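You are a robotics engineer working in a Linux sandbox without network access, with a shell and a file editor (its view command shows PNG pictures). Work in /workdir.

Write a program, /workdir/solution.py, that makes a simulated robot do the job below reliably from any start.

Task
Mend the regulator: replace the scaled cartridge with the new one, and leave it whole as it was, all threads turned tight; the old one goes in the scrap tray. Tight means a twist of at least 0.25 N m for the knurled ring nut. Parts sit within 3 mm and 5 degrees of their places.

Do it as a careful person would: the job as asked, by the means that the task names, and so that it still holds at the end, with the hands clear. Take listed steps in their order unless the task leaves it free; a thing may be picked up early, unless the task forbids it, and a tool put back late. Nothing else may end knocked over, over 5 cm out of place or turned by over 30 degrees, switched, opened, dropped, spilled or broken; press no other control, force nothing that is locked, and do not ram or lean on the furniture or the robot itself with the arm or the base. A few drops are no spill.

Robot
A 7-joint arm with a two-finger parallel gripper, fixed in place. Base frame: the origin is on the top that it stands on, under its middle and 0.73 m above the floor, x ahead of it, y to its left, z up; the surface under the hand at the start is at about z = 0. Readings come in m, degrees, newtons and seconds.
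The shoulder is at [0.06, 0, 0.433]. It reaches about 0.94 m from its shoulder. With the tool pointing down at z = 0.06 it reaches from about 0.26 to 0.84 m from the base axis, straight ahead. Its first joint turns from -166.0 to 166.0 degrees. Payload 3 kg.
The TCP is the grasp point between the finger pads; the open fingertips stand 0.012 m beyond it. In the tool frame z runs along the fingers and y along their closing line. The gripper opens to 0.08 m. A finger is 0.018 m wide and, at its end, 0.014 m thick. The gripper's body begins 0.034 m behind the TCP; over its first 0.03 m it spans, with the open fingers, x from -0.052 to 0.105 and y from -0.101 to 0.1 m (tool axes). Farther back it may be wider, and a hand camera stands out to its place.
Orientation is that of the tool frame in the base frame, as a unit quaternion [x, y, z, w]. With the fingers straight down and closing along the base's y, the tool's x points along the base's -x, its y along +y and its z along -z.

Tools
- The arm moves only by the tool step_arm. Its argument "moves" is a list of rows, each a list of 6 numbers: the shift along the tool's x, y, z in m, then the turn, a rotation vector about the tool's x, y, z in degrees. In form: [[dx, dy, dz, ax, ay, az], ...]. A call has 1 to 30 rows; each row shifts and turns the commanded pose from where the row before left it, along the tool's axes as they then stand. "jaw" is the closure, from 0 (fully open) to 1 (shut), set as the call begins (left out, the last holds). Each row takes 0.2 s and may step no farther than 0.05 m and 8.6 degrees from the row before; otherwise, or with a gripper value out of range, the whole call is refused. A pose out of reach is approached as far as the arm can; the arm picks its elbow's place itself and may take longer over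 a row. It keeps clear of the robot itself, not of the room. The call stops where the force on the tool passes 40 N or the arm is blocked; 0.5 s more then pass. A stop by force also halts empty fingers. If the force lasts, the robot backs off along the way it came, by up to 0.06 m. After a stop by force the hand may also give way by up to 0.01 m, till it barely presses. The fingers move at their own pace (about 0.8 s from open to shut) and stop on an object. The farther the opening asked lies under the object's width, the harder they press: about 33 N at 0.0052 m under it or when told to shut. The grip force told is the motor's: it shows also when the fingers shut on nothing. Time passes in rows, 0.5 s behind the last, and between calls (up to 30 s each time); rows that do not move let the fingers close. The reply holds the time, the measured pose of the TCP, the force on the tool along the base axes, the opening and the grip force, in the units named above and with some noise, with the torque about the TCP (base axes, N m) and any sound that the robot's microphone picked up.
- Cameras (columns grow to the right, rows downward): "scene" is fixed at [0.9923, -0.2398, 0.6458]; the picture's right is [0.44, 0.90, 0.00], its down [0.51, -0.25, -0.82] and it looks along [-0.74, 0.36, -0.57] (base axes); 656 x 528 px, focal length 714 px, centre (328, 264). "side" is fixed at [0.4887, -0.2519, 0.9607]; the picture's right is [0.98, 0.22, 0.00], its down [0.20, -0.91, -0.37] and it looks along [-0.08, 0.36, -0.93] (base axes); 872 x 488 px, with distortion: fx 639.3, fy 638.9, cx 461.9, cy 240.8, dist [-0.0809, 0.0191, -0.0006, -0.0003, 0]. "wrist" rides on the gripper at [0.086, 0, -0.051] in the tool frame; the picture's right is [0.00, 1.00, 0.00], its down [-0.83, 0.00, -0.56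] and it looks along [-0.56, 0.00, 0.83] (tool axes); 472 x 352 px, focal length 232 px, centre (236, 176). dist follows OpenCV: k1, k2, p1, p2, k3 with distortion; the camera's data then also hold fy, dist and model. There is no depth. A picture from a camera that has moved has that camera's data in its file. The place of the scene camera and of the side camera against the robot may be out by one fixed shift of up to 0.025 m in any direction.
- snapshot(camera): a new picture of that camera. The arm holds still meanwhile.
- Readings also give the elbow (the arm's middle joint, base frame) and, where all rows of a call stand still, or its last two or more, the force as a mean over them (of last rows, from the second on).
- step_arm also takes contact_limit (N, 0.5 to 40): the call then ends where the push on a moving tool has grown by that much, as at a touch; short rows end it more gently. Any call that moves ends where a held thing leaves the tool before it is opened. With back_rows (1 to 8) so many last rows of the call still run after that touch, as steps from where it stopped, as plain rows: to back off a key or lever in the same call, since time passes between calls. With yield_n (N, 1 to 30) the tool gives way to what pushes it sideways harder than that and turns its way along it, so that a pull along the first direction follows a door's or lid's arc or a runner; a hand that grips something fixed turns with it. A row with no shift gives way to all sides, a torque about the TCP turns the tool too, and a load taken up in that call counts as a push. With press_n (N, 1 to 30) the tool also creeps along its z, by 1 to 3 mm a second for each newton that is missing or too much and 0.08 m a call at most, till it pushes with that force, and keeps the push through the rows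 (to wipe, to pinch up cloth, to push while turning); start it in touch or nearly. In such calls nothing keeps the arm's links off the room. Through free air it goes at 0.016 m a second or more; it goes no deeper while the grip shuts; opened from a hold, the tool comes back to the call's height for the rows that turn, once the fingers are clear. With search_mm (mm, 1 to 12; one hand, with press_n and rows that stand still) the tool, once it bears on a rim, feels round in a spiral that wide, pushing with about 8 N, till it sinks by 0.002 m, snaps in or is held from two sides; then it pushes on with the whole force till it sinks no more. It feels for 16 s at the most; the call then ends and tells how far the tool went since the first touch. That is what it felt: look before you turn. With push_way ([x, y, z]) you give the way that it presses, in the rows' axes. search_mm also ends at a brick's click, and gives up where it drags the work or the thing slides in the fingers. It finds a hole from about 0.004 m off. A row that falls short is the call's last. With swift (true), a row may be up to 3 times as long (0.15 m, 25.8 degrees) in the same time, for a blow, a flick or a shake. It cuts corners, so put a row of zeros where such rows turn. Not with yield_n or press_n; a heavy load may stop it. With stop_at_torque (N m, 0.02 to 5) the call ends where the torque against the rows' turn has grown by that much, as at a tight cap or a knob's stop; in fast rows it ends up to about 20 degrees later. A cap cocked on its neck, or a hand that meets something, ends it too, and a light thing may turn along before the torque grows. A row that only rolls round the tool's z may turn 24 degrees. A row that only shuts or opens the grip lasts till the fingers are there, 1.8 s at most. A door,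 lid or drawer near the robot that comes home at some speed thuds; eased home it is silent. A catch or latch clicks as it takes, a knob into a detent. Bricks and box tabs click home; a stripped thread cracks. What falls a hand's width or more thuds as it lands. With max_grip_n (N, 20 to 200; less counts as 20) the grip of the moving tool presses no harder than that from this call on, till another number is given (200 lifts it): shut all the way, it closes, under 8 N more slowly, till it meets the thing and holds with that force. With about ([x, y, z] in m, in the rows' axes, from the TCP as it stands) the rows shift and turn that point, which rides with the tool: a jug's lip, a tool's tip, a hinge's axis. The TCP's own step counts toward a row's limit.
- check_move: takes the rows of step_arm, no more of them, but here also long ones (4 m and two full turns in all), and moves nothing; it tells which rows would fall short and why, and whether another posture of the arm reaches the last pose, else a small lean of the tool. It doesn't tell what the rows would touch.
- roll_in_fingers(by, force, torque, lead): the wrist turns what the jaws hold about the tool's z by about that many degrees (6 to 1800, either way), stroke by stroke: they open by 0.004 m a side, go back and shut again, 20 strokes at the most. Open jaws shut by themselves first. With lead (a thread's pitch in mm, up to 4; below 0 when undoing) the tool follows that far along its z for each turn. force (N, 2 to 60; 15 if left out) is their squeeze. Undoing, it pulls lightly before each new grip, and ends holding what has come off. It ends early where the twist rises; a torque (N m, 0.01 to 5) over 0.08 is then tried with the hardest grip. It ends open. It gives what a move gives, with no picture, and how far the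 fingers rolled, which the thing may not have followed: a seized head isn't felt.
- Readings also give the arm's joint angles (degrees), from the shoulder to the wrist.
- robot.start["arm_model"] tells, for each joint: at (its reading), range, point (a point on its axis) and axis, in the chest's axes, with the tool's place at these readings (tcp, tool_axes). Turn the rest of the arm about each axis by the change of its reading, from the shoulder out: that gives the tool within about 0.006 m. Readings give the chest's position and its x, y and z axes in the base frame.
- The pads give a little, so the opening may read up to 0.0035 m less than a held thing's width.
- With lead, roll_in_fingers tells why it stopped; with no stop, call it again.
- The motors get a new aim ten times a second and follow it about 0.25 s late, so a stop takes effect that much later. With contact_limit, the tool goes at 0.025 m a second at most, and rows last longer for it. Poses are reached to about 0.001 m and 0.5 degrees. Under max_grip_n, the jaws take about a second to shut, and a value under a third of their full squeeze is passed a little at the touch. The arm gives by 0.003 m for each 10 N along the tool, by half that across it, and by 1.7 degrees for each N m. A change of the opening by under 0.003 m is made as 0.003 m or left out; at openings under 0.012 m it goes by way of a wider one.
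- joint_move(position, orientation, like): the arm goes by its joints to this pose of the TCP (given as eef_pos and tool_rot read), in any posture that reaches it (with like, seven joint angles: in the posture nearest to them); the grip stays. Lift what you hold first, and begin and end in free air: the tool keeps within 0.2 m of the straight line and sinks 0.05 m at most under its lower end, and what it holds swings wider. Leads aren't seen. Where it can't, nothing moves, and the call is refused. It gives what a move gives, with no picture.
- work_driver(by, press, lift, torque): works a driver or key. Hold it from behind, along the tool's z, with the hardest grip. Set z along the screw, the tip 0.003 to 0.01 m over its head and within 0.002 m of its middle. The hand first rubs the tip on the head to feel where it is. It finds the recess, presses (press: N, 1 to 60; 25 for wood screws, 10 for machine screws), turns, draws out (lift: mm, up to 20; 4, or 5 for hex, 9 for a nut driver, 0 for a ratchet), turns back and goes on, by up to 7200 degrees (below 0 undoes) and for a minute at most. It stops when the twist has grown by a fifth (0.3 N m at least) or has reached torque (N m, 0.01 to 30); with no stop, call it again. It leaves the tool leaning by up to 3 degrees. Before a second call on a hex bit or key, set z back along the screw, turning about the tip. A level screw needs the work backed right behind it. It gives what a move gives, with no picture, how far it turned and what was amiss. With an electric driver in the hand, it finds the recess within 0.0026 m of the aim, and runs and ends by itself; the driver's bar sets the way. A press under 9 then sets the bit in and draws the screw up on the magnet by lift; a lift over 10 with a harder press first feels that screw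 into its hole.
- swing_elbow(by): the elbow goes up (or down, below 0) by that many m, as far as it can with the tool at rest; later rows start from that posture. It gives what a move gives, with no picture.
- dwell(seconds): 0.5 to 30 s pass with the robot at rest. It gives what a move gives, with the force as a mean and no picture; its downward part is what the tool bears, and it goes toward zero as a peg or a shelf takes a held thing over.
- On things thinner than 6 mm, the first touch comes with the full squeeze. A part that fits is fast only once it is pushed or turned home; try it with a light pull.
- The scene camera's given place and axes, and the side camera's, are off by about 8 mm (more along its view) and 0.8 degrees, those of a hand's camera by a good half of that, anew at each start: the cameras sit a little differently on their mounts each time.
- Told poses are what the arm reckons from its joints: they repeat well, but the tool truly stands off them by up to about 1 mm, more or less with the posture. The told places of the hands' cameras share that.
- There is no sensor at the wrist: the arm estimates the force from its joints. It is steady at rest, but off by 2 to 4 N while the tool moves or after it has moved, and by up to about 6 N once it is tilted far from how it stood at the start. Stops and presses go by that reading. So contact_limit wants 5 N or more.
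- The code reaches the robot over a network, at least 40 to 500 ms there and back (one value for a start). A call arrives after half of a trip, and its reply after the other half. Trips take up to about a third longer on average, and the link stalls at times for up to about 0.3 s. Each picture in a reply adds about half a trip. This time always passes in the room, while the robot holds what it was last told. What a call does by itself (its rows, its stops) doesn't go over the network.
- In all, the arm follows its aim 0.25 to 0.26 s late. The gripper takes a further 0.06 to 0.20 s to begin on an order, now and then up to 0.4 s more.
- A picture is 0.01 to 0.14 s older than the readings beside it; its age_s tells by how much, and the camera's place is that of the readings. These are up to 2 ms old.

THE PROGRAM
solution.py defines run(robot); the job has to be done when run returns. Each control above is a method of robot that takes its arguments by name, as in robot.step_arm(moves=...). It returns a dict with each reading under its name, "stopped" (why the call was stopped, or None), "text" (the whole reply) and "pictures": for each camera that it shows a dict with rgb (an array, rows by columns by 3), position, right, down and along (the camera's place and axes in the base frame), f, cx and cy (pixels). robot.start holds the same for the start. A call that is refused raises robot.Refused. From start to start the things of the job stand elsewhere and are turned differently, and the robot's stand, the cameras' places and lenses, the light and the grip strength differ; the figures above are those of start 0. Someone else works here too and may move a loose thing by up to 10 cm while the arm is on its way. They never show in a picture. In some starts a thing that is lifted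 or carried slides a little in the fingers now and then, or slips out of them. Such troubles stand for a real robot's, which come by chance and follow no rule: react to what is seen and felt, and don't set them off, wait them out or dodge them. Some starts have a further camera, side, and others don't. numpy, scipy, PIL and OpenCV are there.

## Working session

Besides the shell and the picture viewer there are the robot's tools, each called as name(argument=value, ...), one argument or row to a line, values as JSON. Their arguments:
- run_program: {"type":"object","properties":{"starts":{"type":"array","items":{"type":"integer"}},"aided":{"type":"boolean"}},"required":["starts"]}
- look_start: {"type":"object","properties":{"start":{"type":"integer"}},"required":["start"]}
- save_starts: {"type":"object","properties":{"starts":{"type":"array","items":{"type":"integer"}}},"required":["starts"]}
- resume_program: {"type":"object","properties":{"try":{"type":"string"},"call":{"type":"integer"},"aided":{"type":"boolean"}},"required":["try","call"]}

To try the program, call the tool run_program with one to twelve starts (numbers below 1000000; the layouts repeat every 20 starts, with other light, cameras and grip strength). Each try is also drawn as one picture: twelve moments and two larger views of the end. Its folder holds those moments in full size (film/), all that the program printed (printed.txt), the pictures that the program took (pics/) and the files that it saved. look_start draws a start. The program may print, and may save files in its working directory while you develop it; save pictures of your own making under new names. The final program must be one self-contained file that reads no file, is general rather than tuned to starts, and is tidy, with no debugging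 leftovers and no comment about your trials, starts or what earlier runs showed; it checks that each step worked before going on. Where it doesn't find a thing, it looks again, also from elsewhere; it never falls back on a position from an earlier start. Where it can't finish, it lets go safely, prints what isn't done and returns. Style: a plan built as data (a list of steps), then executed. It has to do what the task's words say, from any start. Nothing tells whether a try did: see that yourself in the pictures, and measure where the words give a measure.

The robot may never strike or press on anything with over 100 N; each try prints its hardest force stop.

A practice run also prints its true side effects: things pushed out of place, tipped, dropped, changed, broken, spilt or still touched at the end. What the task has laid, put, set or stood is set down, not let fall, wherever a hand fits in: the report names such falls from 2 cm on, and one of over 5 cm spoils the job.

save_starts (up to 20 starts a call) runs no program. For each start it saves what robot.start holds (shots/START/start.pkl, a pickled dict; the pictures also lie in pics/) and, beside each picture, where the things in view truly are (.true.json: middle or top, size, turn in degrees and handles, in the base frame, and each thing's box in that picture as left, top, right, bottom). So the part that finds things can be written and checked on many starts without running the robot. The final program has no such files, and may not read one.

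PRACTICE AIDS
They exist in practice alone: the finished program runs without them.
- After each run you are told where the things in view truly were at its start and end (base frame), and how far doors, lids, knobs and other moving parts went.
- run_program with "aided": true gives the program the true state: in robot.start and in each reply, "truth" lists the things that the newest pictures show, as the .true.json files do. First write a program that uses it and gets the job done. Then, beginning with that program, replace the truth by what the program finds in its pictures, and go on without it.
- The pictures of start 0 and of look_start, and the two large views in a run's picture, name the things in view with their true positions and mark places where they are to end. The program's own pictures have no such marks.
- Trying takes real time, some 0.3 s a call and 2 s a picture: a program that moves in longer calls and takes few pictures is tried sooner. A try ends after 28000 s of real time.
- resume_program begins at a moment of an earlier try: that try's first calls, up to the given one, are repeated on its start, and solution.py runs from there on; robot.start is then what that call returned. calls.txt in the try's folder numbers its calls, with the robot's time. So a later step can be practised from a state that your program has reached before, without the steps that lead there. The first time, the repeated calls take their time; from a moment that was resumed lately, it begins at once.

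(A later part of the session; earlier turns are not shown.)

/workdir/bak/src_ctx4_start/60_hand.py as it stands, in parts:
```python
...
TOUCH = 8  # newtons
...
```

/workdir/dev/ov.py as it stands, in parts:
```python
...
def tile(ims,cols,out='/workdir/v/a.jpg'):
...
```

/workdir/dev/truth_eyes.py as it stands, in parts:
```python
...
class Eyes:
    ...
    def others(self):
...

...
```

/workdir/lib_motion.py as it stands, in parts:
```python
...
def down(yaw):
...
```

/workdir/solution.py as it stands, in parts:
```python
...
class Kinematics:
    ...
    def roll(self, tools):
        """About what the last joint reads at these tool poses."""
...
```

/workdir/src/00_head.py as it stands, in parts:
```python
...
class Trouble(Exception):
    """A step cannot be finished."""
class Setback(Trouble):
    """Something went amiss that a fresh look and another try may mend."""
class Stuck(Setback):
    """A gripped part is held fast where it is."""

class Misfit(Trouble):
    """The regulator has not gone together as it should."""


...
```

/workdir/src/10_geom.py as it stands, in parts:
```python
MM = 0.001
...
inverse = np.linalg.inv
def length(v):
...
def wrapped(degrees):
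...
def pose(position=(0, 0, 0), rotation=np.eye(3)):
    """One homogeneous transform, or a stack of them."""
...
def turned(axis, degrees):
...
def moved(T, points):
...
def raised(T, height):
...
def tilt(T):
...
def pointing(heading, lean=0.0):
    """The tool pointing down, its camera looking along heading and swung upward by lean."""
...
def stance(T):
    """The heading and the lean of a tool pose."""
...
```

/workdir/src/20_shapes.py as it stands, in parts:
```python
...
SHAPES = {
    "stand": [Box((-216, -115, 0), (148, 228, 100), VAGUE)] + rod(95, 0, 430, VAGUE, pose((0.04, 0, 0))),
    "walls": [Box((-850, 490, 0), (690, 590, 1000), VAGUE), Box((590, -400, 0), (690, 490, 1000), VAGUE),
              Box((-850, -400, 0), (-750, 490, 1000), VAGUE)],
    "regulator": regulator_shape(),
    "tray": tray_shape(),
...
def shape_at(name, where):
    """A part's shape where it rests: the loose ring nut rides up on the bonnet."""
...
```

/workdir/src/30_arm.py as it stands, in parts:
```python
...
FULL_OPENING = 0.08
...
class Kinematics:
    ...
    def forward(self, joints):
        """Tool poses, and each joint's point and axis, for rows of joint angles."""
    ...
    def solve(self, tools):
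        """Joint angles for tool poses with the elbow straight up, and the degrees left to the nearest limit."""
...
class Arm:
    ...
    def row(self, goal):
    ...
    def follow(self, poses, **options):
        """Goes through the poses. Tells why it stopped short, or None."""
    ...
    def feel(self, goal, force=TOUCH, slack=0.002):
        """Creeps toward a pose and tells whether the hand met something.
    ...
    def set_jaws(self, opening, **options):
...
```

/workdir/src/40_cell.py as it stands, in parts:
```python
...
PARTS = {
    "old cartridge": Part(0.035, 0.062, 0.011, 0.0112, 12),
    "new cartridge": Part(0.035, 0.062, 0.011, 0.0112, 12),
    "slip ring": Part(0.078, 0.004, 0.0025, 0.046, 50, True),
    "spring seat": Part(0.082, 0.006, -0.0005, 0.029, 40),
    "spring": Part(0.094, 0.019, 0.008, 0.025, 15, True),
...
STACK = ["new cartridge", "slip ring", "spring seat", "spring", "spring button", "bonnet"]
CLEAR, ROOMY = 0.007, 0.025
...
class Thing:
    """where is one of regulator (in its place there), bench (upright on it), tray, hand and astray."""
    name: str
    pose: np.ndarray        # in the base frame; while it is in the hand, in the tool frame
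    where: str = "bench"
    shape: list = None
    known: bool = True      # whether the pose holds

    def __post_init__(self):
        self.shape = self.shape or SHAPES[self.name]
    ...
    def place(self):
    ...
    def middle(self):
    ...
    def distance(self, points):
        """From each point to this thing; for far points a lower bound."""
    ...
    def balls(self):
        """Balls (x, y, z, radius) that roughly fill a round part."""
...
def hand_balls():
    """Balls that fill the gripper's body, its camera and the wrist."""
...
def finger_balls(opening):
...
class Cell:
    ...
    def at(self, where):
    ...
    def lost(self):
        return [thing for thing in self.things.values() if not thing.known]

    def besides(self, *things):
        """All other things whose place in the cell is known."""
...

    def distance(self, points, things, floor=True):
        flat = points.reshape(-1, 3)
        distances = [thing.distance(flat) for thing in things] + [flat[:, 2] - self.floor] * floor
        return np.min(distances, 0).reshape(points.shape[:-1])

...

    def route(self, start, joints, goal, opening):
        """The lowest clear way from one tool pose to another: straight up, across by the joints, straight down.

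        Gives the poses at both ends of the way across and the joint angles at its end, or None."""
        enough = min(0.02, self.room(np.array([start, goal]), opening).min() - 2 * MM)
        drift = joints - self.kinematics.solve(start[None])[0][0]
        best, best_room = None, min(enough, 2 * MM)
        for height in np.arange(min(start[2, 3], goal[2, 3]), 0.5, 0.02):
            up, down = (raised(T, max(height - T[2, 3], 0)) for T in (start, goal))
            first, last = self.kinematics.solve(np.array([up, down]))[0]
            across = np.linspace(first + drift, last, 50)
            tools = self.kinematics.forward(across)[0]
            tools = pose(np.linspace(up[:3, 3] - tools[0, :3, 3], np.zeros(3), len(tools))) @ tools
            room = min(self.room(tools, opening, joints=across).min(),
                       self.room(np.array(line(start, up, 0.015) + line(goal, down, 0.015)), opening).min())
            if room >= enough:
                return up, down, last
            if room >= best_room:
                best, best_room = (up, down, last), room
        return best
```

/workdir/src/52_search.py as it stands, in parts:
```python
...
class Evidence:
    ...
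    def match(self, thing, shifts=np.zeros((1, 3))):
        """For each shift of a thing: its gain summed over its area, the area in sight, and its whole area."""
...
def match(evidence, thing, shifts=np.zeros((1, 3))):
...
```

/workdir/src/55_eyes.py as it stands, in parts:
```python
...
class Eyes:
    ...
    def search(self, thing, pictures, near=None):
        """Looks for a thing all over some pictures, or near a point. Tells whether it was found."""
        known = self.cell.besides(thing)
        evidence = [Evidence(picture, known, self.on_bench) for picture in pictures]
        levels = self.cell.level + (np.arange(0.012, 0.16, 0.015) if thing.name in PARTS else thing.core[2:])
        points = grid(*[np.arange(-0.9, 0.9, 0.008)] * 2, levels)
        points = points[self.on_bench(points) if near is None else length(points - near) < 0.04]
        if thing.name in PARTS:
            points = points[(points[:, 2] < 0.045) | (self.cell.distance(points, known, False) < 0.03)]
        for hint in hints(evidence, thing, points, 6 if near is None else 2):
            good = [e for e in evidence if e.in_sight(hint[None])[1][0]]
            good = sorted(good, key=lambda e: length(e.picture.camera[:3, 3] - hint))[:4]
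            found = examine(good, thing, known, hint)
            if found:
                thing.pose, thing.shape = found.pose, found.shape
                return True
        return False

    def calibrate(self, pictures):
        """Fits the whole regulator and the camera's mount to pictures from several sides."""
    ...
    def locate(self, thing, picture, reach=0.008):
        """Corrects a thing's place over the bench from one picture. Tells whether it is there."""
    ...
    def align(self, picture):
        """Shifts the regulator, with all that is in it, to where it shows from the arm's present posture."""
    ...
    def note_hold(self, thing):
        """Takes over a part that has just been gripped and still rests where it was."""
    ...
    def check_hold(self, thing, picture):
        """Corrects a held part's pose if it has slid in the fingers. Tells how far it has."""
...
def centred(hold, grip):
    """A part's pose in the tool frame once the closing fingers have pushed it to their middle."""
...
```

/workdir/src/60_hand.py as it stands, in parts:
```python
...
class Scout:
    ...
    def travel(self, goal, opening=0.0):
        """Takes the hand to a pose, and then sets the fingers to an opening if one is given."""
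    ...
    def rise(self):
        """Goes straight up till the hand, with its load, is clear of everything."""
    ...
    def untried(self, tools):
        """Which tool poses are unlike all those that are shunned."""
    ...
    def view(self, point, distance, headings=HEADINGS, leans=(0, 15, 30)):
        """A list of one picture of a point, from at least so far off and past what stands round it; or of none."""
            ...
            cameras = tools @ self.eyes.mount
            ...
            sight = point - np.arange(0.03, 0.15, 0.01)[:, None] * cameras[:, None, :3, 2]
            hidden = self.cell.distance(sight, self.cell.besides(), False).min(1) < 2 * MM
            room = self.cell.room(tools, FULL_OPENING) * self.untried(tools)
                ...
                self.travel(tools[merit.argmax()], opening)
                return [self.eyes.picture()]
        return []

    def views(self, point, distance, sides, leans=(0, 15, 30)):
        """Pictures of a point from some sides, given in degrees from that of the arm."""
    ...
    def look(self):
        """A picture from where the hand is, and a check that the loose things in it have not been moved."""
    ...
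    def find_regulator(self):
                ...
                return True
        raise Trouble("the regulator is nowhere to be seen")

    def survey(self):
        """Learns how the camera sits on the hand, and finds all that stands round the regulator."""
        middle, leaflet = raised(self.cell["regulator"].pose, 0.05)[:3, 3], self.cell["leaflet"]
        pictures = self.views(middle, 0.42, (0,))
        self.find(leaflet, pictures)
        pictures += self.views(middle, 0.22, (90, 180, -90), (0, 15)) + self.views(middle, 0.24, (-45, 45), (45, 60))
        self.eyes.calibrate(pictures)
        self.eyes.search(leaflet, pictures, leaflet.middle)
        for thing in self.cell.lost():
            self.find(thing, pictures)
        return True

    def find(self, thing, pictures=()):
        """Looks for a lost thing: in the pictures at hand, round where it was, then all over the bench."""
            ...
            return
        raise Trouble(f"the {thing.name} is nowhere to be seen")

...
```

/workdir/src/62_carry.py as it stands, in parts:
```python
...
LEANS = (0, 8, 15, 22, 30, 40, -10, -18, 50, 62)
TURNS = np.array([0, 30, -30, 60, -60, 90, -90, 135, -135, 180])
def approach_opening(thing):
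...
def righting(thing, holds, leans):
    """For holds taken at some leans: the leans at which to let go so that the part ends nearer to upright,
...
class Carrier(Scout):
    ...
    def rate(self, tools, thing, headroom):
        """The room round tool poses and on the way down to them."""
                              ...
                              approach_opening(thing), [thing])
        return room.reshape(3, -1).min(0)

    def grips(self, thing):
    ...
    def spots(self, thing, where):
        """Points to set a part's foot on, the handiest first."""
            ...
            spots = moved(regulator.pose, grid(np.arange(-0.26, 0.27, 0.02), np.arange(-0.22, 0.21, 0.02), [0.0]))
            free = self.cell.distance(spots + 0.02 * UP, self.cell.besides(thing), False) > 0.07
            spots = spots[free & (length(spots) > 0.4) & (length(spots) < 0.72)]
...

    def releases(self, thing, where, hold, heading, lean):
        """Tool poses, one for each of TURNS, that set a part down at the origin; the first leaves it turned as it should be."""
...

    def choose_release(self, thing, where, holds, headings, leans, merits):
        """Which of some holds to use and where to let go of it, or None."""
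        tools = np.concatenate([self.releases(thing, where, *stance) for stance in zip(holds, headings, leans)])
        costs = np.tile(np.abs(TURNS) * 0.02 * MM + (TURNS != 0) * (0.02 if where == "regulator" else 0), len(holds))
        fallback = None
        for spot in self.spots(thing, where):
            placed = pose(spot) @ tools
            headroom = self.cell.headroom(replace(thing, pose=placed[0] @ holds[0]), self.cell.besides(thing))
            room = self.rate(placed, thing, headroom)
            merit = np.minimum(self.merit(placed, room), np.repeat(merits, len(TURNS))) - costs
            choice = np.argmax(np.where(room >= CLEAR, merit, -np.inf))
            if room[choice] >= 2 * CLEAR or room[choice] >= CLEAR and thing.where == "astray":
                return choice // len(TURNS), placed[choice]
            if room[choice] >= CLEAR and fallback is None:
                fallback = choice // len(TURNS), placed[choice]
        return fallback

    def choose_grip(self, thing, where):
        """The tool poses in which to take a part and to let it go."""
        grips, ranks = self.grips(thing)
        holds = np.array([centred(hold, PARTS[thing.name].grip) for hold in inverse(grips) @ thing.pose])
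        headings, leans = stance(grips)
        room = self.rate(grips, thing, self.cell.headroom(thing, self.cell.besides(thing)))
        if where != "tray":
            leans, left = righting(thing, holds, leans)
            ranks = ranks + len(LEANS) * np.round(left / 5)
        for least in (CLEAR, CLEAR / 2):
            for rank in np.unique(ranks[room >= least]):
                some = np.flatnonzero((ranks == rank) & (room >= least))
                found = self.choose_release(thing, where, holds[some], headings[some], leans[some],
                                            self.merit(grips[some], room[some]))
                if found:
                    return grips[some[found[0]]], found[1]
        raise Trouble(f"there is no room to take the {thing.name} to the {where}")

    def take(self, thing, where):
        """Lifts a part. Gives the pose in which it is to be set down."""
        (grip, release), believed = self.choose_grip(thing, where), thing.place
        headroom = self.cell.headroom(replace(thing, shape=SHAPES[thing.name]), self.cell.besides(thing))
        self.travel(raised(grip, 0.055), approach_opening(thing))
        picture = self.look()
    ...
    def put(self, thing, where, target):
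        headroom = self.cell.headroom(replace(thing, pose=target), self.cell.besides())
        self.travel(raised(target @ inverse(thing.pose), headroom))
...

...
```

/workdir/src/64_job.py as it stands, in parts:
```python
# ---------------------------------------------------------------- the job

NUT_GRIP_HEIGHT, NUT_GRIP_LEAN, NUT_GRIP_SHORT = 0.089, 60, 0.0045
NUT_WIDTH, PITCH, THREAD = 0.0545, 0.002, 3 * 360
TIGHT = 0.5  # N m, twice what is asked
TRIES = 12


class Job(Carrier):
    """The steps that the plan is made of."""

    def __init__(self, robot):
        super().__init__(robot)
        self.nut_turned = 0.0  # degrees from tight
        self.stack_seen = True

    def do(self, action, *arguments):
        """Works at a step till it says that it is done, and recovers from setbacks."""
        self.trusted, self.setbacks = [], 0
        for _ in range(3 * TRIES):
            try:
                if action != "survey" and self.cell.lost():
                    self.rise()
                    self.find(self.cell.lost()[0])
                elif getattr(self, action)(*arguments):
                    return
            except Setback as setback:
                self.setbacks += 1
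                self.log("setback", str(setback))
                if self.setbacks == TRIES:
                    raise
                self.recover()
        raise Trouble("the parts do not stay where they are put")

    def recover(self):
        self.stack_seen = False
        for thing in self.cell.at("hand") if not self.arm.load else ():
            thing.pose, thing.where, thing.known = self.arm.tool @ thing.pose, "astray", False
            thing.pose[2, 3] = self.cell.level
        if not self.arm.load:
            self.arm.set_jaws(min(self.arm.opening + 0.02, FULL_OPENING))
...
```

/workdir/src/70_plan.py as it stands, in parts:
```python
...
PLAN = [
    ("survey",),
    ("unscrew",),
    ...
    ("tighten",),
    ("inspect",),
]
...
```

```bash
cd /workdir && cat > dev/ed.py <<'E'
def sub(f,a,b,n=1):
    f='/workdir/src/'+f if '/' not in f else f
    s=open(f).read(); assert s.count(a)>=1,(f,a); assert n!=1 or s.count(a)==1,(f,a,s.count(a)); open(f,'w').write(s.replace(a,b))
def between(f,a,b,new):
    f='/workdir/src/'+f if '/' not in f else f
    s=open(f).read(); i=s.index(a); j=s.index(b,i) if b else len(s); open(f,'w').write(s[:i]+new+s[j:])
E
python3 - <<'E'
exec(open('dev/ed.py').read())
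between('00_head.py','class Misfit','# -----','''class Missing(Trouble):
    """A thing is nowhere to be seen."""


''')
f='40_cell.py'
between(f,'    def distance(self, points, things, floor=True):','    def route(','''    def distance(self, points, things, floor=-np.inf):
        flat = points.reshape(-1, 3)
        return np.min([thing.distance(flat) for thing in things] + [flat[:, 2] - floor], 0).reshape(points.shape[:-1])

    def gap(self, tools, balls, things, floor=-np.inf):
        """For each tool pose, the least distance from balls that ride on the tool to some things."""
        return (self.distance(moved(tools, balls[:, :3]), things, floor) - balls[:, 3]).min(1)

    def room(self, tools, opening, gripped=None, crossing=None):
        """The clearance at each tool pose; a joint near its limit counts like an obstacle.

        Where things are gripped, the fingers may come close to what is firm: the bench, the tray and the regulator.
        On a crossing, given by its joint angles, the hand keeps over any part that someone may have put in its way."""
        if crossing is None:
            (joints, margin), floor = self.kinematics.solve(tools), self.floor
        else:
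            joints, margin, floor = crossing, np.full(len(tools), np.inf), max(self.floor, self.level + 0.07)
        points = self.kinematics.forward(joints)[1]
        forearm = np.linspace(points[:, 5], points[:, 3], 6, axis=1)
        things, fingers = self.besides(*gripped or ()), finger_balls(opening)
        gaps = [margin * 1.4 * MM, self.distance(forearm, things, floor).min(1) - 0.075,
                self.gap(tools, hand_balls(), things, floor)]
        if gripped is None:
            load = [thing.balls() for thing in self.at("hand")]
            gaps.append(self.gap(tools, np.vstack([fingers] + load), things, floor))
        else:
            firm = [thing for thing in things if thing in self.stack() or thing.name == "tray"]
            gaps.append(self.gap(tools, fingers, [thing for thing in things if thing not in firm]) + 3 * MM)
            gaps.append(np.where(self.gap(raised(tools, 2 * MM), fingers, firm, floor) > MM, np.inf, 0))
        return np.min(gaps, 0)

    def headroom(self, thing, others):
        """How far a part must go straight up to be well clear of what is round it."""
        radius = length(moved(thing.pose, thing.points)[:, :2] - thing.middle[:2]).max()
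        points = np.vstack([moved(other.pose, other.points) for other in others])
        close = length(points[:, :2] - thing.middle[:2]) < radius + 0.012
        return max(points[close, 2].max(initial=self.level + 0.05) + 0.025 - thing.bottom, 0.05)

    def hover(self, tool):
        """The pose over a grip from which the camera sees the part and the fingers clear all others."""
        return raised(tool, max(0.055, self.level + 0.105 - tool[2, 3]))

''')
sub(f,'self.room(tools, opening, joints=across)','self.room(tools, opening, crossing=across)')
for f in ('55_eyes.py','60_hand.py','62_carry.py'):
    s=open('src/'+f).read(); s=s.replace('known, False)','known)').replace('self.cell.besides(), False)','self.cell.besides())').replace('self.cell.besides(thing), False)','self.cell.besides(thing))'); open('src/'+f,'w').write(s)

f='60_hand.py'
sub(f,'                return [self.eyes.picture()]','                return [self.look()]')
sub(f,'raise Trouble("the regulator is nowhere to be seen")','raise Missing("the regulator is nowhere to be seen")')
sub(f,'raise Trouble(f"the {thing.name} is nowhere to be seen")','raise Missing(f"the {thing.name} is nowhere to be seen")')
between(f,'        middle, leaflet = raised(','        for thing in self.cell.lost():','''        middle, leaflet = raised(self.cell["regulator"].pose, 0.05)[:3, 3], self.cell["leaflet"]
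        pictures = self.views(middle, 0.42, (0,))
        try:
            self.find(leaflet, pictures)
        except Missing:
            leaflet.where = "nowhere"
        pictures += self.views(middle, 0.22, (90, 180, -90), (0, 15)) + self.views(middle, 0.24, (-45, 45), (45, 60))
        self.eyes.calibrate(pictures)
        if leaflet.known:
            self.eyes.search(leaflet, pictures, leaflet.middle)
''')
sub('40_cell.py','return [thing for thing in self.things.values() if not thing.known]','return [thing for thing in self.things.values() if not thing.known and thing.where != "nowhere"]')
sub('40_cell.py','''"""where is one of regulator (in its place there), bench (upright on it), tray, hand and astray."""''','''"""where is one of regulator (in its place there), bench (upright on it), tray, hand, astray and nowhere."""''')

f='62_carry.py'
sub(f,'''        return room.reshape(3, -1).min(0)
''','''        return np.minimum(room.reshape(3, -1).min(0), np.where(self.untried(tools), np.inf, CLEAR / 2))
''')
between(f,'    def choose_release(',None,'''    def choose_release(self, thing, where, holds, headings, leans, merits):
        """Which of some holds to use and the pose in which to set the part down, or None."""
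        tools = np.concatenate([self.releases(thing, where, *release) for release in zip(holds, headings, leans)])
        costs = np.tile(np.abs(TURNS) * 0.02 * MM + (TURNS != 0) * (0.02 if where == "regulator" else 0), len(holds))
        fallback = None
        for spot in self.spots(thing, where):
            placed = pose(spot) @ tools
            headroom = self.cell.headroom(replace(thing, pose=placed[0] @ holds[0]), self.cell.besides(thing))
            room = self.rate(placed, thing, headroom)
            merit = np.minimum(self.merit(placed, room), np.repeat(merits, len(TURNS))) - costs
            best = np.argmax(np.where(room >= CLEAR, merit, -np.inf))
            choice = best // len(TURNS), placed[best] @ holds[best // len(TURNS)]
            if room[best] >= (CLEAR if thing.where == "astray" else 2 * CLEAR):
                return choice
            if room[best] >= CLEAR:
                fallback = fallback or choice
        return fallback

    def choose_grip(self, thing, where):
        """The tool pose in which to take a part, and the part's pose in which to set it down."""
        grips, ranks = self.grips(thing)
        holds = np.array([centred(hold, PARTS[thing.name].grip) for hold in inverse(grips) @ thing.pose])
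        headings, leans = stance(grips)
        room = self.rate(grips, thing, self.cell.headroom(thing, self.cell.besides(thing)))
        if where != "tray":
            leans, left = righting(thing, holds, leans)
            ranks = ranks + len(LEANS) * np.round(left / 5)
        for least in (CLEAR, CLEAR / 2):
            for rank in np.unique(ranks[room >= least]):
                some = np.flatnonzero((ranks == rank) & (room >= least))
                found = self.choose_release(thing, where, holds[some], headings[some], leans[some],
                                            self.merit(grips[some], room[some]))
                if found:
                    return grips[some[found[0]]], found[1]
        raise Trouble(f"there is no room to take the {thing.name} to the {where}")

    def take(self, thing, where):
        """Lifts a part. Gives the pose in which it is to be set down."""
        (grip, target), believed = self.choose_grip(thing, where), thing.place
        self.travel(self.cell.hover(grip), approach_opening(thing))
        picture = self.look()
        if thing.where == "regulator":
            self.eyes.align(picture)
            self.eyes.locate(thing, picture, 0)
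        elif thing.where == "bench":
            thing.known = self.eyes.locate(thing, picture)
        if self.cell.lost():
            raise Setback("something has been moved")
        self.grasp(thing, pose(thing.place - believed) @ grip)
        self.lift(thing)
        return target

    def grasp(self, thing, grip):
        self.arm.move(raised(grip, 0.045))
        met = self.arm.feel(grip, slack=0.004)
        blocked = self.arm.tool[2, 3] - grip[2, 3] >= 0.004
        if met and not blocked:
            self.arm.move(raised(self.arm.aim, MM))
        if blocked or abs(self.arm.set_jaws(0) - PARTS[thing.name].width) > 0.003:
            self.shunned.append(grip)
            thing.known = False
            raise Setback(f"the fingers did not get round the {thing.name}")

    def lift(self, thing):
        grip, origin = self.arm.aim, replace(thing)
        headroom = self.cell.headroom(replace(thing, shape=SHAPES[thing.name]), self.cell.besides(thing))
        self.eyes.note_hold(thing)
        self.arm.load = self.arm.opening
        if self.arm.feel(raised(grip, headroom), 1.5 * TOUCH):
            self.arm.feel(grip)
            self.arm.load = None
            thing.pose, thing.where, thing.shape = origin.pose, origin.where, origin.shape
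            thing.known = thing.where == "regulator"
            raise Stuck(f"the {thing.name} does not come away")
        slide = self.eyes.check_hold(thing, self.eyes.picture())
        if slide:
            self.arm.feel(raised(self.arm.aim, slide), 1.5 * TOUCH)

    def retarget(self, thing, where):
        """A fresh pose in which to set down a part that is already in the hand, or None."""
        holds, (heading, lean) = thing.pose[None], stance(self.arm.aim)
        leans = [lean] if where == "tray" else righting(thing, holds, lean)[0]
        found = self.choose_release(thing, where, holds, [heading], leans, [ROOMY])
        return found and found[1]

    def put(self, thing, where, target):
        """Sets a held part down and checks that it stays there."""
        headroom = self.cell.headroom(replace(thing, pose=target), self.cell.besides())
        self.travel(raised(target @ inverse(thing.pose), headroom))
        picture = self.look()
        self.eyes.check_hold(thing, picture)
        if where != "bench":
            support = self.cell[where]
            believed = support.place
            if where == "regulator":
                self.eyes.align(picture)
            elif not self.eyes.locate(support, picture) and support not in self.trusted:
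                support.known = False
            target = pose(support.place - believed) @ target
        if self.cell.lost():
            raise Setback("something has been moved")
        self.lower(thing, where, target)
        standing = tilt(target) < 1 and (where != "bench" or target[2, 3] < self.cell.level + 0.003)
        thing.pose, thing.where, thing.shape = target, where, shape_at(thing.name, where)
        self.arm.set_jaws(approach_opening(thing) + 0.01 * (not standing))
        self.arm.move(self.cell.hover(self.arm.aim), 0.015)
        picture = self.look()
        if where == "regulator":
            self.eyes.align(picture)
        thing.known = standing and self.eyes.locate(thing, picture, 0 if where == "regulator" else 0.008)

    def lower(self, thing, where, target):
        """Brings a held part down till it bears on its place; if it catches on a rim, feels for the way in."""
        def short():
            return (self.arm.tool @ thing.pose - target)[2, 3]

        tool = target @ inverse(thing.pose)
        self.arm.move(raised(tool, self.arm.aim[2, 3] - tool[2, 3]))
        self.arm.feel(raised(tool, -0.005), slack=0.007)
        if short() > 0.002:
            self.eyes.check_hold(thing, self.eyes.picture())
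        if short() > 0.002 and where == "regulator":
            self.arm.follow([self.arm.aim] * 2, press_n=9, search_mm=2, push_way=(-self.arm.tool[2, :3]).tolist())
            self.arm.aim = self.arm.tool
            self.arm.move(raised(tool, self.arm.tool[2, 3] - tool[2, 3] + 0.0003), MM)
        if where == "regulator" and abs(short()) > 0.0025 or short() > 0.008:
            self.blocked.append(target[:3, 3])
            raise Setback(f"the {thing.name} does not go down to its place")


''')

open('src/64_job.py','w').write('''# ---------------------------------------------------------------- the job

TRIES = 12
NUT_GRIP_HEIGHT, NUT_GRIP_LEAN, NUT_GRIP_SHORT = 0.089, 60, 0.0045
NUT_WIDTH, NUT_RELEASE, PITCH, THREAD = 0.0545, 0.072, 0.002, 3 * 360
TIGHT, TOO_TIGHT = 0.4, 0.8  # N m; the first is well over the 0.25 that is asked
NUT_SQUEEZE = 33             # newtons; with this the fingers slip before the thread suffers


class Job(Carrier):
    """The steps that the plan is made of. Each tells whether it is done, and is called again if it is not."""

    def __init__(self, robot):
        super().__init__(robot)
        self.home = self.arm.tool
        self.setbacks = 0       # within the present step
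        self.stack_seen = True  # whether the parts in the regulator have been seen since the last setback
        self.nut_turned = 0.0   # degrees from tight
        self.heading = 0.0      # of the hand round the nut

    def do(self, action, *arguments):
        """Works at a step till it is done, finding lost things and recovering from setbacks."""
        self.trusted, self.shunned, self.setbacks = [], [], 0
        for _ in range(3 * TRIES):
            try:
                if action not in ("find_regulator", "survey") and self.cell.lost():
                    self.rise()
                    self.find(self.cell.lost()[0])
                elif getattr(self, action)(*arguments):
                    return
            except Setback:
                self.setbacks += 1
                if self.setbacks == TRIES:
                    raise
                self.recover()
        raise Trouble("the parts do not stay where they are put")

    def recover(self):
        """Takes the hand up into free air. A part that has slipped out of it counts as lost."""
        self.stack_seen = False
        with suppress(Setback):
            if not self.arm.load:
                self.arm.set_jaws(min(self.arm.opening + 0.02, FULL_OPENING))
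            self.rise()
        for thing in self.cell.at("hand") if not self.arm.load else ():
            thing.pose, thing.where, thing.known = self.arm.tool @ thing.pose, "astray", False
            thing.pose[2, 3] = self.cell.level

    def give_up(self):
        """Sets down what the hand holds and takes the hand clear."""
        with suppress(Trouble):
            for thing in self.cell.at("hand") if self.arm.load else ():
                self.carry(thing, "bench")
        if self.arm.load:
            self.arm.feel(raised(self.arm.aim, -self.arm.aim[2, 3]))
            self.arm.load = None
        self.recover()

    def withdraw(self):
        self.travel(self.home, FULL_OPENING)
        return True

    # ---- the parts

    def move(self, name, where):
        """One carry toward having a part at a place."""
        carry, held = self.next_carry(self.cell[name], where), self.cell.at("hand")
        if held and held[0].name == "old cartridge":
            self.carry(held[0], "tray")
        elif held:
            # Once in three it is tried again at once; else it is set down, to be taken in a fresh grip.
            self.carry(*(carry if carry and carry[0] is held[0] and self.setbacks % 3 == 1 else (held[0], "bench")))
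        elif where == "regulator" and not self.stack_seen and not self.cell.at("astray"):
            self.check_stack()
        elif carry:
            self.carry(*carry)
        else:
            return True
        return False

    def next_carry(self, thing, where):
        """Which part has to go where next, so that a thing gets to a place; None if it is there."""
        stack, astray = self.cell.stack()[1:], self.cell.at("astray")
        if astray:
            top = max(astray, key=lambda other: other.middle[2])
            return top, "tray" if top.name == "old cartridge" else "bench"
        if where != "regulator":
            return None if thing.where == where else (stack[-1], "bench") if thing in stack[:-1] else (thing, where)
        wanted = [self.cell[name] for name in STACK[:STACK.index(thing.name) + 1]]
        if stack != wanted[:len(stack)]:
            return stack[-1], "bench"
        return None if stack == wanted else (wanted[len(stack)], "regulator")

    def carry(self, thing, where):
        try:
            target = self.retarget(thing, where) if thing.where == "hand" else self.take(thing, where)
        except Stuck:
            if thing.name != "bonnet" or thing.where != "regulator":
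                raise
            self.recover()
            self.nut_turned -= 270
            self.unscrew()
            return
        if target is not None:
            self.put(thing, where, target)
        elif where != "bench":
            self.carry(thing, "bench")
        else:
            raise Trouble(f"there is no room to set the {thing.name} down")

    def check_stack(self):
        """Makes sure of the topmost part in the regulator, and so of those under it."""
        for top in self.cell.stack()[1:][-1:]:
            for picture in self.view(top.middle, 0.16):
                self.eyes.align(picture)
                top.known = self.eyes.locate(top, picture, 0) or top in self.trusted
        self.stack_seen = not self.cell.lost()

    def confirm(self, name, where):
        """Looks whether a part is still at its place, and brings it back if it is not."""
        thing = self.cell[name]
        if thing.where != where or thing in self.trusted:
            return self.move(name, where)
        thing.known = any(self.eyes.locate(thing, picture) for picture in self.view(thing.middle, 0.18))
        return thing.known

    # ---- the ring nut

    def nut_grip(self, heading, turn=0.0):
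        """The tool's pose at the nut, from the side, after the nut has turned by so much more."""
        height = NUT_GRIP_HEIGHT + np.clip(self.nut_turned + turn, 0, THREAD) / 360 * PITCH
        side = turned("z", heading) @ pose((NUT_GRIP_SHORT, 0, 0)) @ pointing(0, NUT_GRIP_LEAN)
        return raised(pose(self.cell["regulator"].place), height) @ side

    def nut_window(self):
        """The two headings between which the hand can swing round the nut."""
        headings = np.arange(0, 360, 5.0)
        grips = self.nut_grip(headings)
        room = np.min([self.cell.room(grips @ pose((0, 0, -back)), FULL_OPENING, self.cell.stack())
                       for back in (0, 0.05)], 0) * self.untried(grips)
        joints = self.cell.kinematics.solve(grips)[0]
        room[np.abs(joints - np.roll(joints, 1, 0)).max(1) > 15] = 0
        for needed, steps in ((2 * CLEAR, 24), (2 * CLEAR, 18), (CLEAR, 18), (CLEAR, 12), (CLEAR, 6)):
            windows = (np.arange(len(headings))[:, None] + np.arange(steps + 1)) % len(headings)
            twist = np.where(room[windows].min(1) >= needed, np.abs(joints[windows, 4]).max(1), np.inf)
            if np.isfinite(twist.min()):
                return headings[twist.argmin()], headings[twist.argmin()] + 5 * steps
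        raise Trouble("there is no room to swing the hand round the ring nut")

    def reach_nut(self, heading):
        self.heading, grip = heading, self.nut_grip(heading)
        self.travel(grip @ pose((0, 0, -0.05)), FULL_OPENING)
        self.look()
        if self.cell.lost():
            raise Setback("something has been moved")
        if self.arm.feel(grip, 10):
            self.shunned.append(grip)
            raise Setback("something is in the way at the ring nut")

    def leave_nut(self):
        self.arm.set_jaws(FULL_OPENING)
        self.arm.move(self.arm.aim @ pose((0, 0, -0.05)), 0.02)

    def swing(self, end, step=7.5, **options):
        """Swings the hand round the nut, which goes along if it is gripped. Tells whether the twist stopped it."""
        start, gripped = self.heading, self.arm.opening < NUT_WIDTH + 0.005
        headings = np.linspace(start, end, int(abs(end - start) / step) + 2)[1:]
        stop = self.arm.follow(list(self.nut_grip(headings, (headings - start) * gripped)), **options)
        self.heading = end + wrapped(stance(self.arm.tool)[0] - end) if stop else end
        self.nut_turned += (self.heading - start) * gripped
        if stop and "torque" not in stop:
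            self.shunned.append(self.arm.tool)
            raise Setback(f"the hand did not get round the ring nut: {stop}")
        return bool(stop)

    def regrip(self, heading, **options):
        """Lets go of the nut and grips it afresh at a heading."""
        if self.arm.opening < NUT_RELEASE - 0.005:
            self.arm.set_jaws(NUT_RELEASE)
        if heading != self.heading:
            self.swing(heading)
        if abs(self.arm.set_jaws(0, **options) - NUT_WIDTH) > 0.003:
            raise Setback("the fingers did not close on the ring nut")

    def unscrew(self):
        """Turns the ring nut off its thread. Lifting the bonnet will show whether it is free."""
        first, last = self.nut_window()
        self.reach_nut(first)
        while self.nut_turned < THREAD + 45:
            self.regrip(first)
            self.swing(last)
        self.nut_turned = THREAD
        self.cell["bonnet"].shape = shape_at("bonnet", "regulator")
        self.leave_nut()
        return True

    def twist(self):
        """Turns the gripped nut a little farther on and lets go. Gives the greatest twist that it withstood.

        The arm's own friction falsifies the readings, so they are taken against that of the open hand."""
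        moments = []
        for _ in range(3):
            self.swing(self.heading - 7, 2.5)
            moments.append(self.arm.reply["moment"][2])
        self.arm.set_jaws(NUT_RELEASE)
        return max(moments) - self.arm.reply["moment"][2]

    def tighten(self):
        """Turns the ring nut home, and on till it withstands a firm twist in two grips in a row."""
        if not self.move("bonnet", "regulator"):
            return False
        first, last = self.nut_window()
        self.reach_nut(last)
        firm, resists = 0, False
        while firm < 2:
            if self.nut_turned < -THREAD:
                raise Trouble("the ring nut does not get tight")
            self.regrip(last, max_grip_n=NUT_SQUEEZE)
            if firm or resists or self.nut_turned < 40:
                firm, resists = (firm + 1) * (self.twist() > TIGHT), False
            else:
                resists = self.swing(max(first, last - self.nut_turned + 20), 6, stop_at_torque=TOO_TIGHT)
        self.leave_nut()
        if self.nut_turned > 120:
            self.unscrew()
            self.carry(self.cell["bonnet"], "bench")
            raise Setback("the ring nut jams before it is home")
        self.cell["bonnet"].shape = SHAPES["bonnet"]
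        return True


''')
f='70_plan.py'
sub(f,'    ("survey",),','    ("find_regulator",),\n    ("survey",),')
sub(f,'    ("inspect",),','    ("confirm", "old cartridge", "tray"),\n    ("withdraw",),')
E
cat > dev/debug.py <<'E'


import pickle, time, traceback, builtins
_run = run
_LOG, _TXT, _STEP, _JOB, _LAST = [], [], [None], [None], {}


def note(*w):
    _TXT.append(" ".join(map(str, w)).replace("np.float64", ""))


def print(*w):
    note(*w)
    t = _TXT[-1]
    builtins.print(t[:50] if t.startswith("Not done") else "Done" if t.startswith("Done") else t[:700])


class _Spy:
    def __init__(self, robot):
        self._r = robot
        self.start, self.Refused = robot.start, robot.Refused
        self.n = 0

    def __getattr__(self, name):
        f = getattr(self._r, name)

        def call(**kw):
            r = f(**kw)
            self.n += 1
            e = {k: v for k, v in r.items() if k != "pictures"}
            e.update(n=self.n, call=name, kw=kw, step=_STEP[0], pics=len(r.get("pictures") or ()))
            job = _JOB[0]
            if job is not None:
                e["aim"] = job.arm.aim.copy()
                if name == "snapshot":
                    e["things"] = {k: (t.pose.copy(), t.where, t.known) for k, t in job.cell.things.items()}
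                    e["mount"] = job.eyes.mount.copy()
            _LOG.append(e)
            if r.get("stopped") and not any(k in kw for k in ("contact_limit", "stop_at_torque", "search_mm")) and "left" not in r["stopped"]:
                print("   STOP", self.n, r["stopped"][:70], r["eef_pos"], r["opening"])
            if name == "joint_move" and not r.get("stopped") and np.abs(np.array(r["joint angles"]) - kw["like"]).max() > 15:
                print("   POSTURE", self.n, np.round(r["joint angles"]), np.round(kw["like"]))
            for l in r.get("text", "").split("\n"):
                if "leant" in l or "crack" in l:
                    print("   TEXT", self.n, l[:100])
                elif "heard" in l or "sound" in l:
                    note("   TEXT", self.n, l[:100])
            return r
        return call


def _n():
    return _JOB[0].arm.robot.n


def _traced(cls, name, tell):
    f = getattr(cls, name)

    def g(self, *a, **k):
        t = time.process_time()
        r = f(self, *a, **k)
        tell(self, r, time.process_time() - t, *a)
        return r
    setattr(cls, name, g)


_likeness, _fit = likeness, fit


def likeness(evidence, guess, share):
    gain, seen, whole = match(evidence, guess)[:, 0]
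    r = _likeness(evidence, guess, share)
    if r >= _LAST.get("best", -1):
        _LAST.update(best=r, stats=np.round([share, gain / max(seen, 1e-9), seen / max(whole, 1e-9)], 2))
    return r


def fit(*a, **k):
    _LAST["share"] = r = _fit(*a, **k)
    return r


def _st(thing):
    _LAST["best"] = -1
    return thing.name, _LAST.get("stats"), np.round(thing.place * 1e3, 1).tolist(), "tilt", round(float(tilt(thing.pose)), 1)


_setback = Setback.__init__


def _setback_init(self, *a):
    _setback(self, *a)
    print("  ", _n(), _STEP[0][1:] or _STEP[0], a[0][:90])


Setback.__init__ = _setback_init
_traced(Job, "__init__", lambda s, *a: _JOB.__setitem__(0, s))
_traced(Eyes, "search", lambda s, r, t, thing, pics, *a: note("     ", _n(), "search", len(pics), r, *_st(thing), "cpu", round(t)))
_traced(Eyes, "locate", lambda s, r, t, thing, *a: note("     ", _n(), "locate", r, *_st(thing)))
_traced(Eyes, "calibrate", lambda s, r, t, *a: note("     ", _n(), "calibrate", round(_LAST["share"], 2), *_st(s.cell["regulator"]), (inverse(s.bracket) @ s.mount)[:3, 3].round(4)))
_traced(Eyes, "check_hold", lambda s, r, t, thing, *a: (print if r else note)("     ", _n(), "slide", round(r * 1e3, 1), thing.name))
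_traced(Scout, "find", lambda s, r, t, thing, *a: (note if _STEP[0] == ("survey",) else print)("   ", _n(), "found", thing.where, *_st(thing)))
_traced(Carrier, "choose_grip", lambda s, r, t, thing, where: note("   ", _n(), "grip", thing.name, np.round(stance(r[0])), "->", where, r[1][:3, 3].round(3), "tilt", round(float(tilt(r[1]))), "cpu", round(t, 1)))
_traced(Carrier, "lower", lambda s, r, t, thing, where, target: note("   ", _n(), "down", thing.name, where, ((s.arm.tool @ thing.pose - target)[:3, 3] * 1e3).round(1), "SEARCH" * any("search_mm" in e["kw"] for e in _LOG[-3:])))
_traced(Job, "twist", lambda s, r, t: note("   ", _n(), "twist", round(r, 2), round(s.nut_turned)) or _LAST.setdefault("twists", []).append(f"{r:.2f}@{s.nut_turned:.0f}"))
_do = Job.do


def _job_do(self, *step):
    _STEP[0] = step
    t = time.process_time()
    try:
        _do(self, *step)
    finally:
        note(*step, "call", _n(), "t", round(self.arm.reply["time_s"]), "cpu", round(time.process_time() - t), [round(x) for x in self.arm.reply["joint angles"]])


Job.do = _job_do


def run(robot):
    try:
        _run(_Spy(robot))
    except Exception:
        print(traceback.format_exc()[-700:])
    print("   twists", *_LAST.get("twists", [])[-6:], "searches", sum("search_mm" in e["kw"] for e in _LOG))
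    open("log.txt", "w").write("\n".join(_TXT))
    pickle.dump(_LOG, open("log.pkl", "wb"))
E
dev/build.sh dev/debug.py && cat dev/fake.py | head -80
```

```text
# kinematic stand-in for the robot: checks planning offline
import sys,pickle,time; sys.path.insert(0,'/workdir')
import numpy as np, cell as C, solution as S
from scipy.spatial.transform import Rotation as R
class Fake:
    class Refused(Exception): pass
    def __init__(s,n):
        s.start=pickle.load(open(f'/workdir/shots/{n}/start.pkl','rb')); s.start['truth']=list(C.things(n).values())
        s.T=S.pose(s.start['eef_pos'],R.from_quat(s.start['tool_rot']).as_matrix()); s.op=.08; s.t=0; s.k=S.Kinematics(s.start); s.path=[]; s.steps=[]
    def rep(s,stop=None):
        return dict(eef_pos=s.T[:3,3],tool_rot=R.from_matrix(s.T[:3,:3]).as_quat(),opening=s.op,stopped=stop,text='',time_s=s.t,truth=[],**{'joint angles':[0]})
    def snapshot(s,camera): return s.rep()
    def step_arm(s,moves,jaw=None,**kw):
        assert len(moves)<=30
        if jaw is not None: s.op=.08*(1-jaw) if jaw<1 else (S.PARTS[S._STEP[0][1]].width if S._STEP[0][0]=='move' else .0545)
        if 'stop_at_torque' in kw and s.spy.job.nut_turned<5: return s.rep('torque')
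        for m in moves:
            assert np.linalg.norm(m[:3])<=.05 and np.linalg.norm(m[3:])<=8.6,m
            s.T=s.T@S.nudge(np.r_[m[:3],np.radians(m[3:])]); s.t+=.2; s.path.append(s.T); s.steps.append(S._STEP[0])
        s.t+=.7
        return s.rep()
import io,contextlib
for n in map(int,sys.argv[1:]):
    f=Fake(n); f.spy=S._Spy(f); o=io.StringIO(); t=time.time()
    S._TXT.clear()
    with contextlib.redirect_stdout(o): S._run(f.spy)
    o=io.StringIO('\n'.join(S._TXT))
    q,_,m=f.k.solve(np.array(f.path)); j=np.abs(np.diff(q,axis=0)).max()
    print(n,'t',round(f.t),'cpu',round(time.time()-t),'margin',m.min().round(),'jump',j.round(),'j5',np.abs(q[:,4]).max().round(),'j6',q[:,5].min().round(),[l[:90] for l in o.getvalue().split('\n') if l.startswith(('Stopped','Not'))],flush=True)
    i=np.abs(np.diff(q,axis=0)).max(1).argmax()
    if j>25: print('    jump at',f.steps[i],q[i].round(),q[i+1].round(),np.round(S.stance(f.path[i])),f.path[i][:3,3].round(2))
    print('    leans',[l.split('[')[1].split(']')[0].split()[1] for l in o.getvalue().split('\n') if ' grip ' in l])
```

run_program(
  starts=[0,5,14,15],
)

```text
start 0: the program ran to its end; ended at 489 s after 293 calls; force stops 0; side effects: none; picture: runs/028_start0/film.png
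truly, at the start (base frame, m): new cartridge middle [0.608, 0.185, 0.039], turned -19.0 degrees; regulator bonnet middle [0.5, 0.055, 0.124], turned 0.0 degrees; knurled ring nut middle [0.5, 0.055, 0.08], turned 0.0 degrees; scrap top [0.237, 0.132, 0.004], turned 16.0 degrees; regulator leaflet middle [0.255, 0.358, 0.133], turned 2.0 degrees
truly, at the end (base frame, m): new cartridge middle [0.5, 0.055, 0.074], turned -21.0 degrees; slip ring middle [0.501, 0.055, 0.083], turned 0.0 degrees; spring seat middle [0.501, 0.055, 0.091], turned 0.0 degrees; steel spring middle [0.612, -0.005, 0.013], turned -66.0 degrees; spring button middle [0.481, 0.175, 0.009], turned 0.0 degrees; regulator bonnet middle [0.5, -0.065, 0.037], turned 0.0 degrees; knurled ring nut middle [0.501, -0.065, 0.017], turned 112.0 degrees; scrap top [0.237, 0.132, 0.004], turned 16.0 degrees; scrap tray middle [0.237, 0.132, 0.015], turned 16.0 degrees
   239 ('spring', 'regulator') the part slipped out of the fingers
    258 found bench spring [0.65 2.   1.  ] [598.9, -66.5, 0.6] tilt 0.0
   272 ('spring', 'regulator') the part slipped out of the fingers
    291 found astray spring [0.64 1.81 1.  ] [594.5, -13.0, 12.0] tilt 88.5
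Stopped: there is no room to take the spring to the bench.
Not done: move spring regulator; move spring butto
   twists searches 0

start 5: the program ran to its end; ended at 682 s after 333 calls; force stops 0; side effects: none; picture: runs/028_start5/film.png
truly, at the start (base frame, m): new cartridge middle [0.346, 0.082, 0.039], turned 27.0 degrees; regulator bonnet middle [0.205, 0.25, 0.124], turned -90.0 degrees; knurled ring nut middle [0.205, 0.25, 0.08], turned -90.0 degrees; scrap top [0.265, 0.519, 0.004], turned -65.0 degrees; regulator leaflet middle [0.509, 0.41, 0.133], turned -91.0 degrees; scrap tray middle [0.265, 0.519, 0.015], turned -65.0 degrees
truly, at the end (base frame, m): new cartridge middle [0.205, 0.25, 0.074], turned 70.0 degrees; regulator bonnet middle [0.205, 0.25, 0.124], turned -90.0 degrees; knurled ring nut middle [0.205, 0.25, 0.08], turned 10.0 degrees; scaled cartridge middle [0.264, 0.521, 0.043], turned -90.0 degrees; scrap top [0.265, 0.519, 0.004], turned -65.0 degrees; regulator leaflet middle [0.509, 0.41, 0.133], turned -91.0 degrees; scrap tray middle [0.265, 0.519, 0.015], turned -65.0 degrees
Done
   twists 0.40@-1 0.73@-22 0.74@-43 searches 0

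start 14: the program ran to its end; ended at 1042 s after 530 calls; force stops 1, the hardest at 40 N; side effects: none; picture: runs/028_start14/film.png
truly, at the start (base frame, m): new cartridge middle [0.265, 0.294, 0.039], turned -46.0 degrees; regulator bonnet middle [0.155, 0.4, 0.124], turned -90.0 degrees; knurled ring nut middle [0.155, 0.4, 0.08], turned -90.0 degrees; scrap top [0.158, 0.609, 0.004], turned -108.0 degrees; regulator leaflet middle [0.489, 0.641, 0.133], turned -98.0 degrees
truly, at the end (base frame, m): new cartridge middle [0.155, 0.4, 0.074], turned 100.0 degrees; regulator bonnet middle [0.155, 0.401, 0.124], turned -91.0 degrees; knurled ring nut middle [0.155, 0.4, 0.08], turned 13.0 degrees; scaled cartridge middle [0.157, 0.609, 0.043], turned -89.0 degrees; scrap top [0.158, 0.609, 0.004], turned -108.0 degrees; regulator leaflet middle [0.489, 0.641, 0.133], turned -98.0 degrees
      103 slide 3.5 spring button
   167 ('old cartridge', 'tray') the part slipped out of the fingers
    181 found regulator old cartridge [0.72 0.64 0.94] [155.0, 400.3, 35.9] tilt 0.0
   250 ('spring seat', 'regulator') the spring seat does not go down to its place
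   259 ('spring seat', 'regulator') the spring seat does not go down to its place
   274 ('spring seat', 'regulator') something has been moved
    294 found astray spring seat [0.59 1.4  1.  ] [257.8, 244.9, 13.5] tilt 171.9
   306 ('spring seat', 'regulator') the hand did not get through: it found no way there; nothing moved
   307 ('spring seat', 'regulator') the hand did not get through: it found no way there; nothing moved
   308 ('spring seat', 'regulator') the hand did not get through: it found no way there; nothing moved
   309 ('spring seat', 'regulator') the hand did not get through: it found no way there; nothing moved
      316 slide 8.0 spring seat
   318 ('spring seat', 'regulator') the spring seat does not go down to its place
    344 found astray spring seat [0.91 1.83 1.  ] [273.7, 304.8, 15.0] tilt 89.4
   354 ('spring seat', 'regulator') the part slipped out of the fingers
    373 found bench spring seat [0.77 1.87 1.  ] [266.5, 243.0, 0.9] tilt 0.0
Done
   twists 0.00@833 0.18@692 0.19@-1 0.79@-22 0.63@-43 searches 4

start 15: the program ran to its end; ended at 615 s after 331 calls; force stops 0; side effects: none; picture: runs/028_start15/film.png
truly, at the start (base frame, m): new cartridge middle [0.53, -0.283, 0.039], turned -13.0 degrees; regulator bonnet middle [0.286, -0.209, 0.124], turned -45.0 degrees; knurled ring nut middle [0.286, -0.209, 0.08], turned -45.0 degrees; scrap top [0.292, -0.011, 0.004], turned -79.0 degrees
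truly, at the end (base frame, m): new cartridge middle [0.286, -0.209, 0.073], turned -51.0 degrees; regulator bonnet middle [0.287, -0.209, 0.124], turned -45.0 degrees; knurled ring nut middle [0.286, -0.209, 0.08], turned 58.0 degrees; scaled cartridge middle [0.295, -0.027, 0.043], turned -45.0 degrees; scrap top [0.292, -0.011, 0.004], turned -79.0 degrees
Done
   twists 0.03@-1 0.72@-22 1.09@-43 searches 0
```

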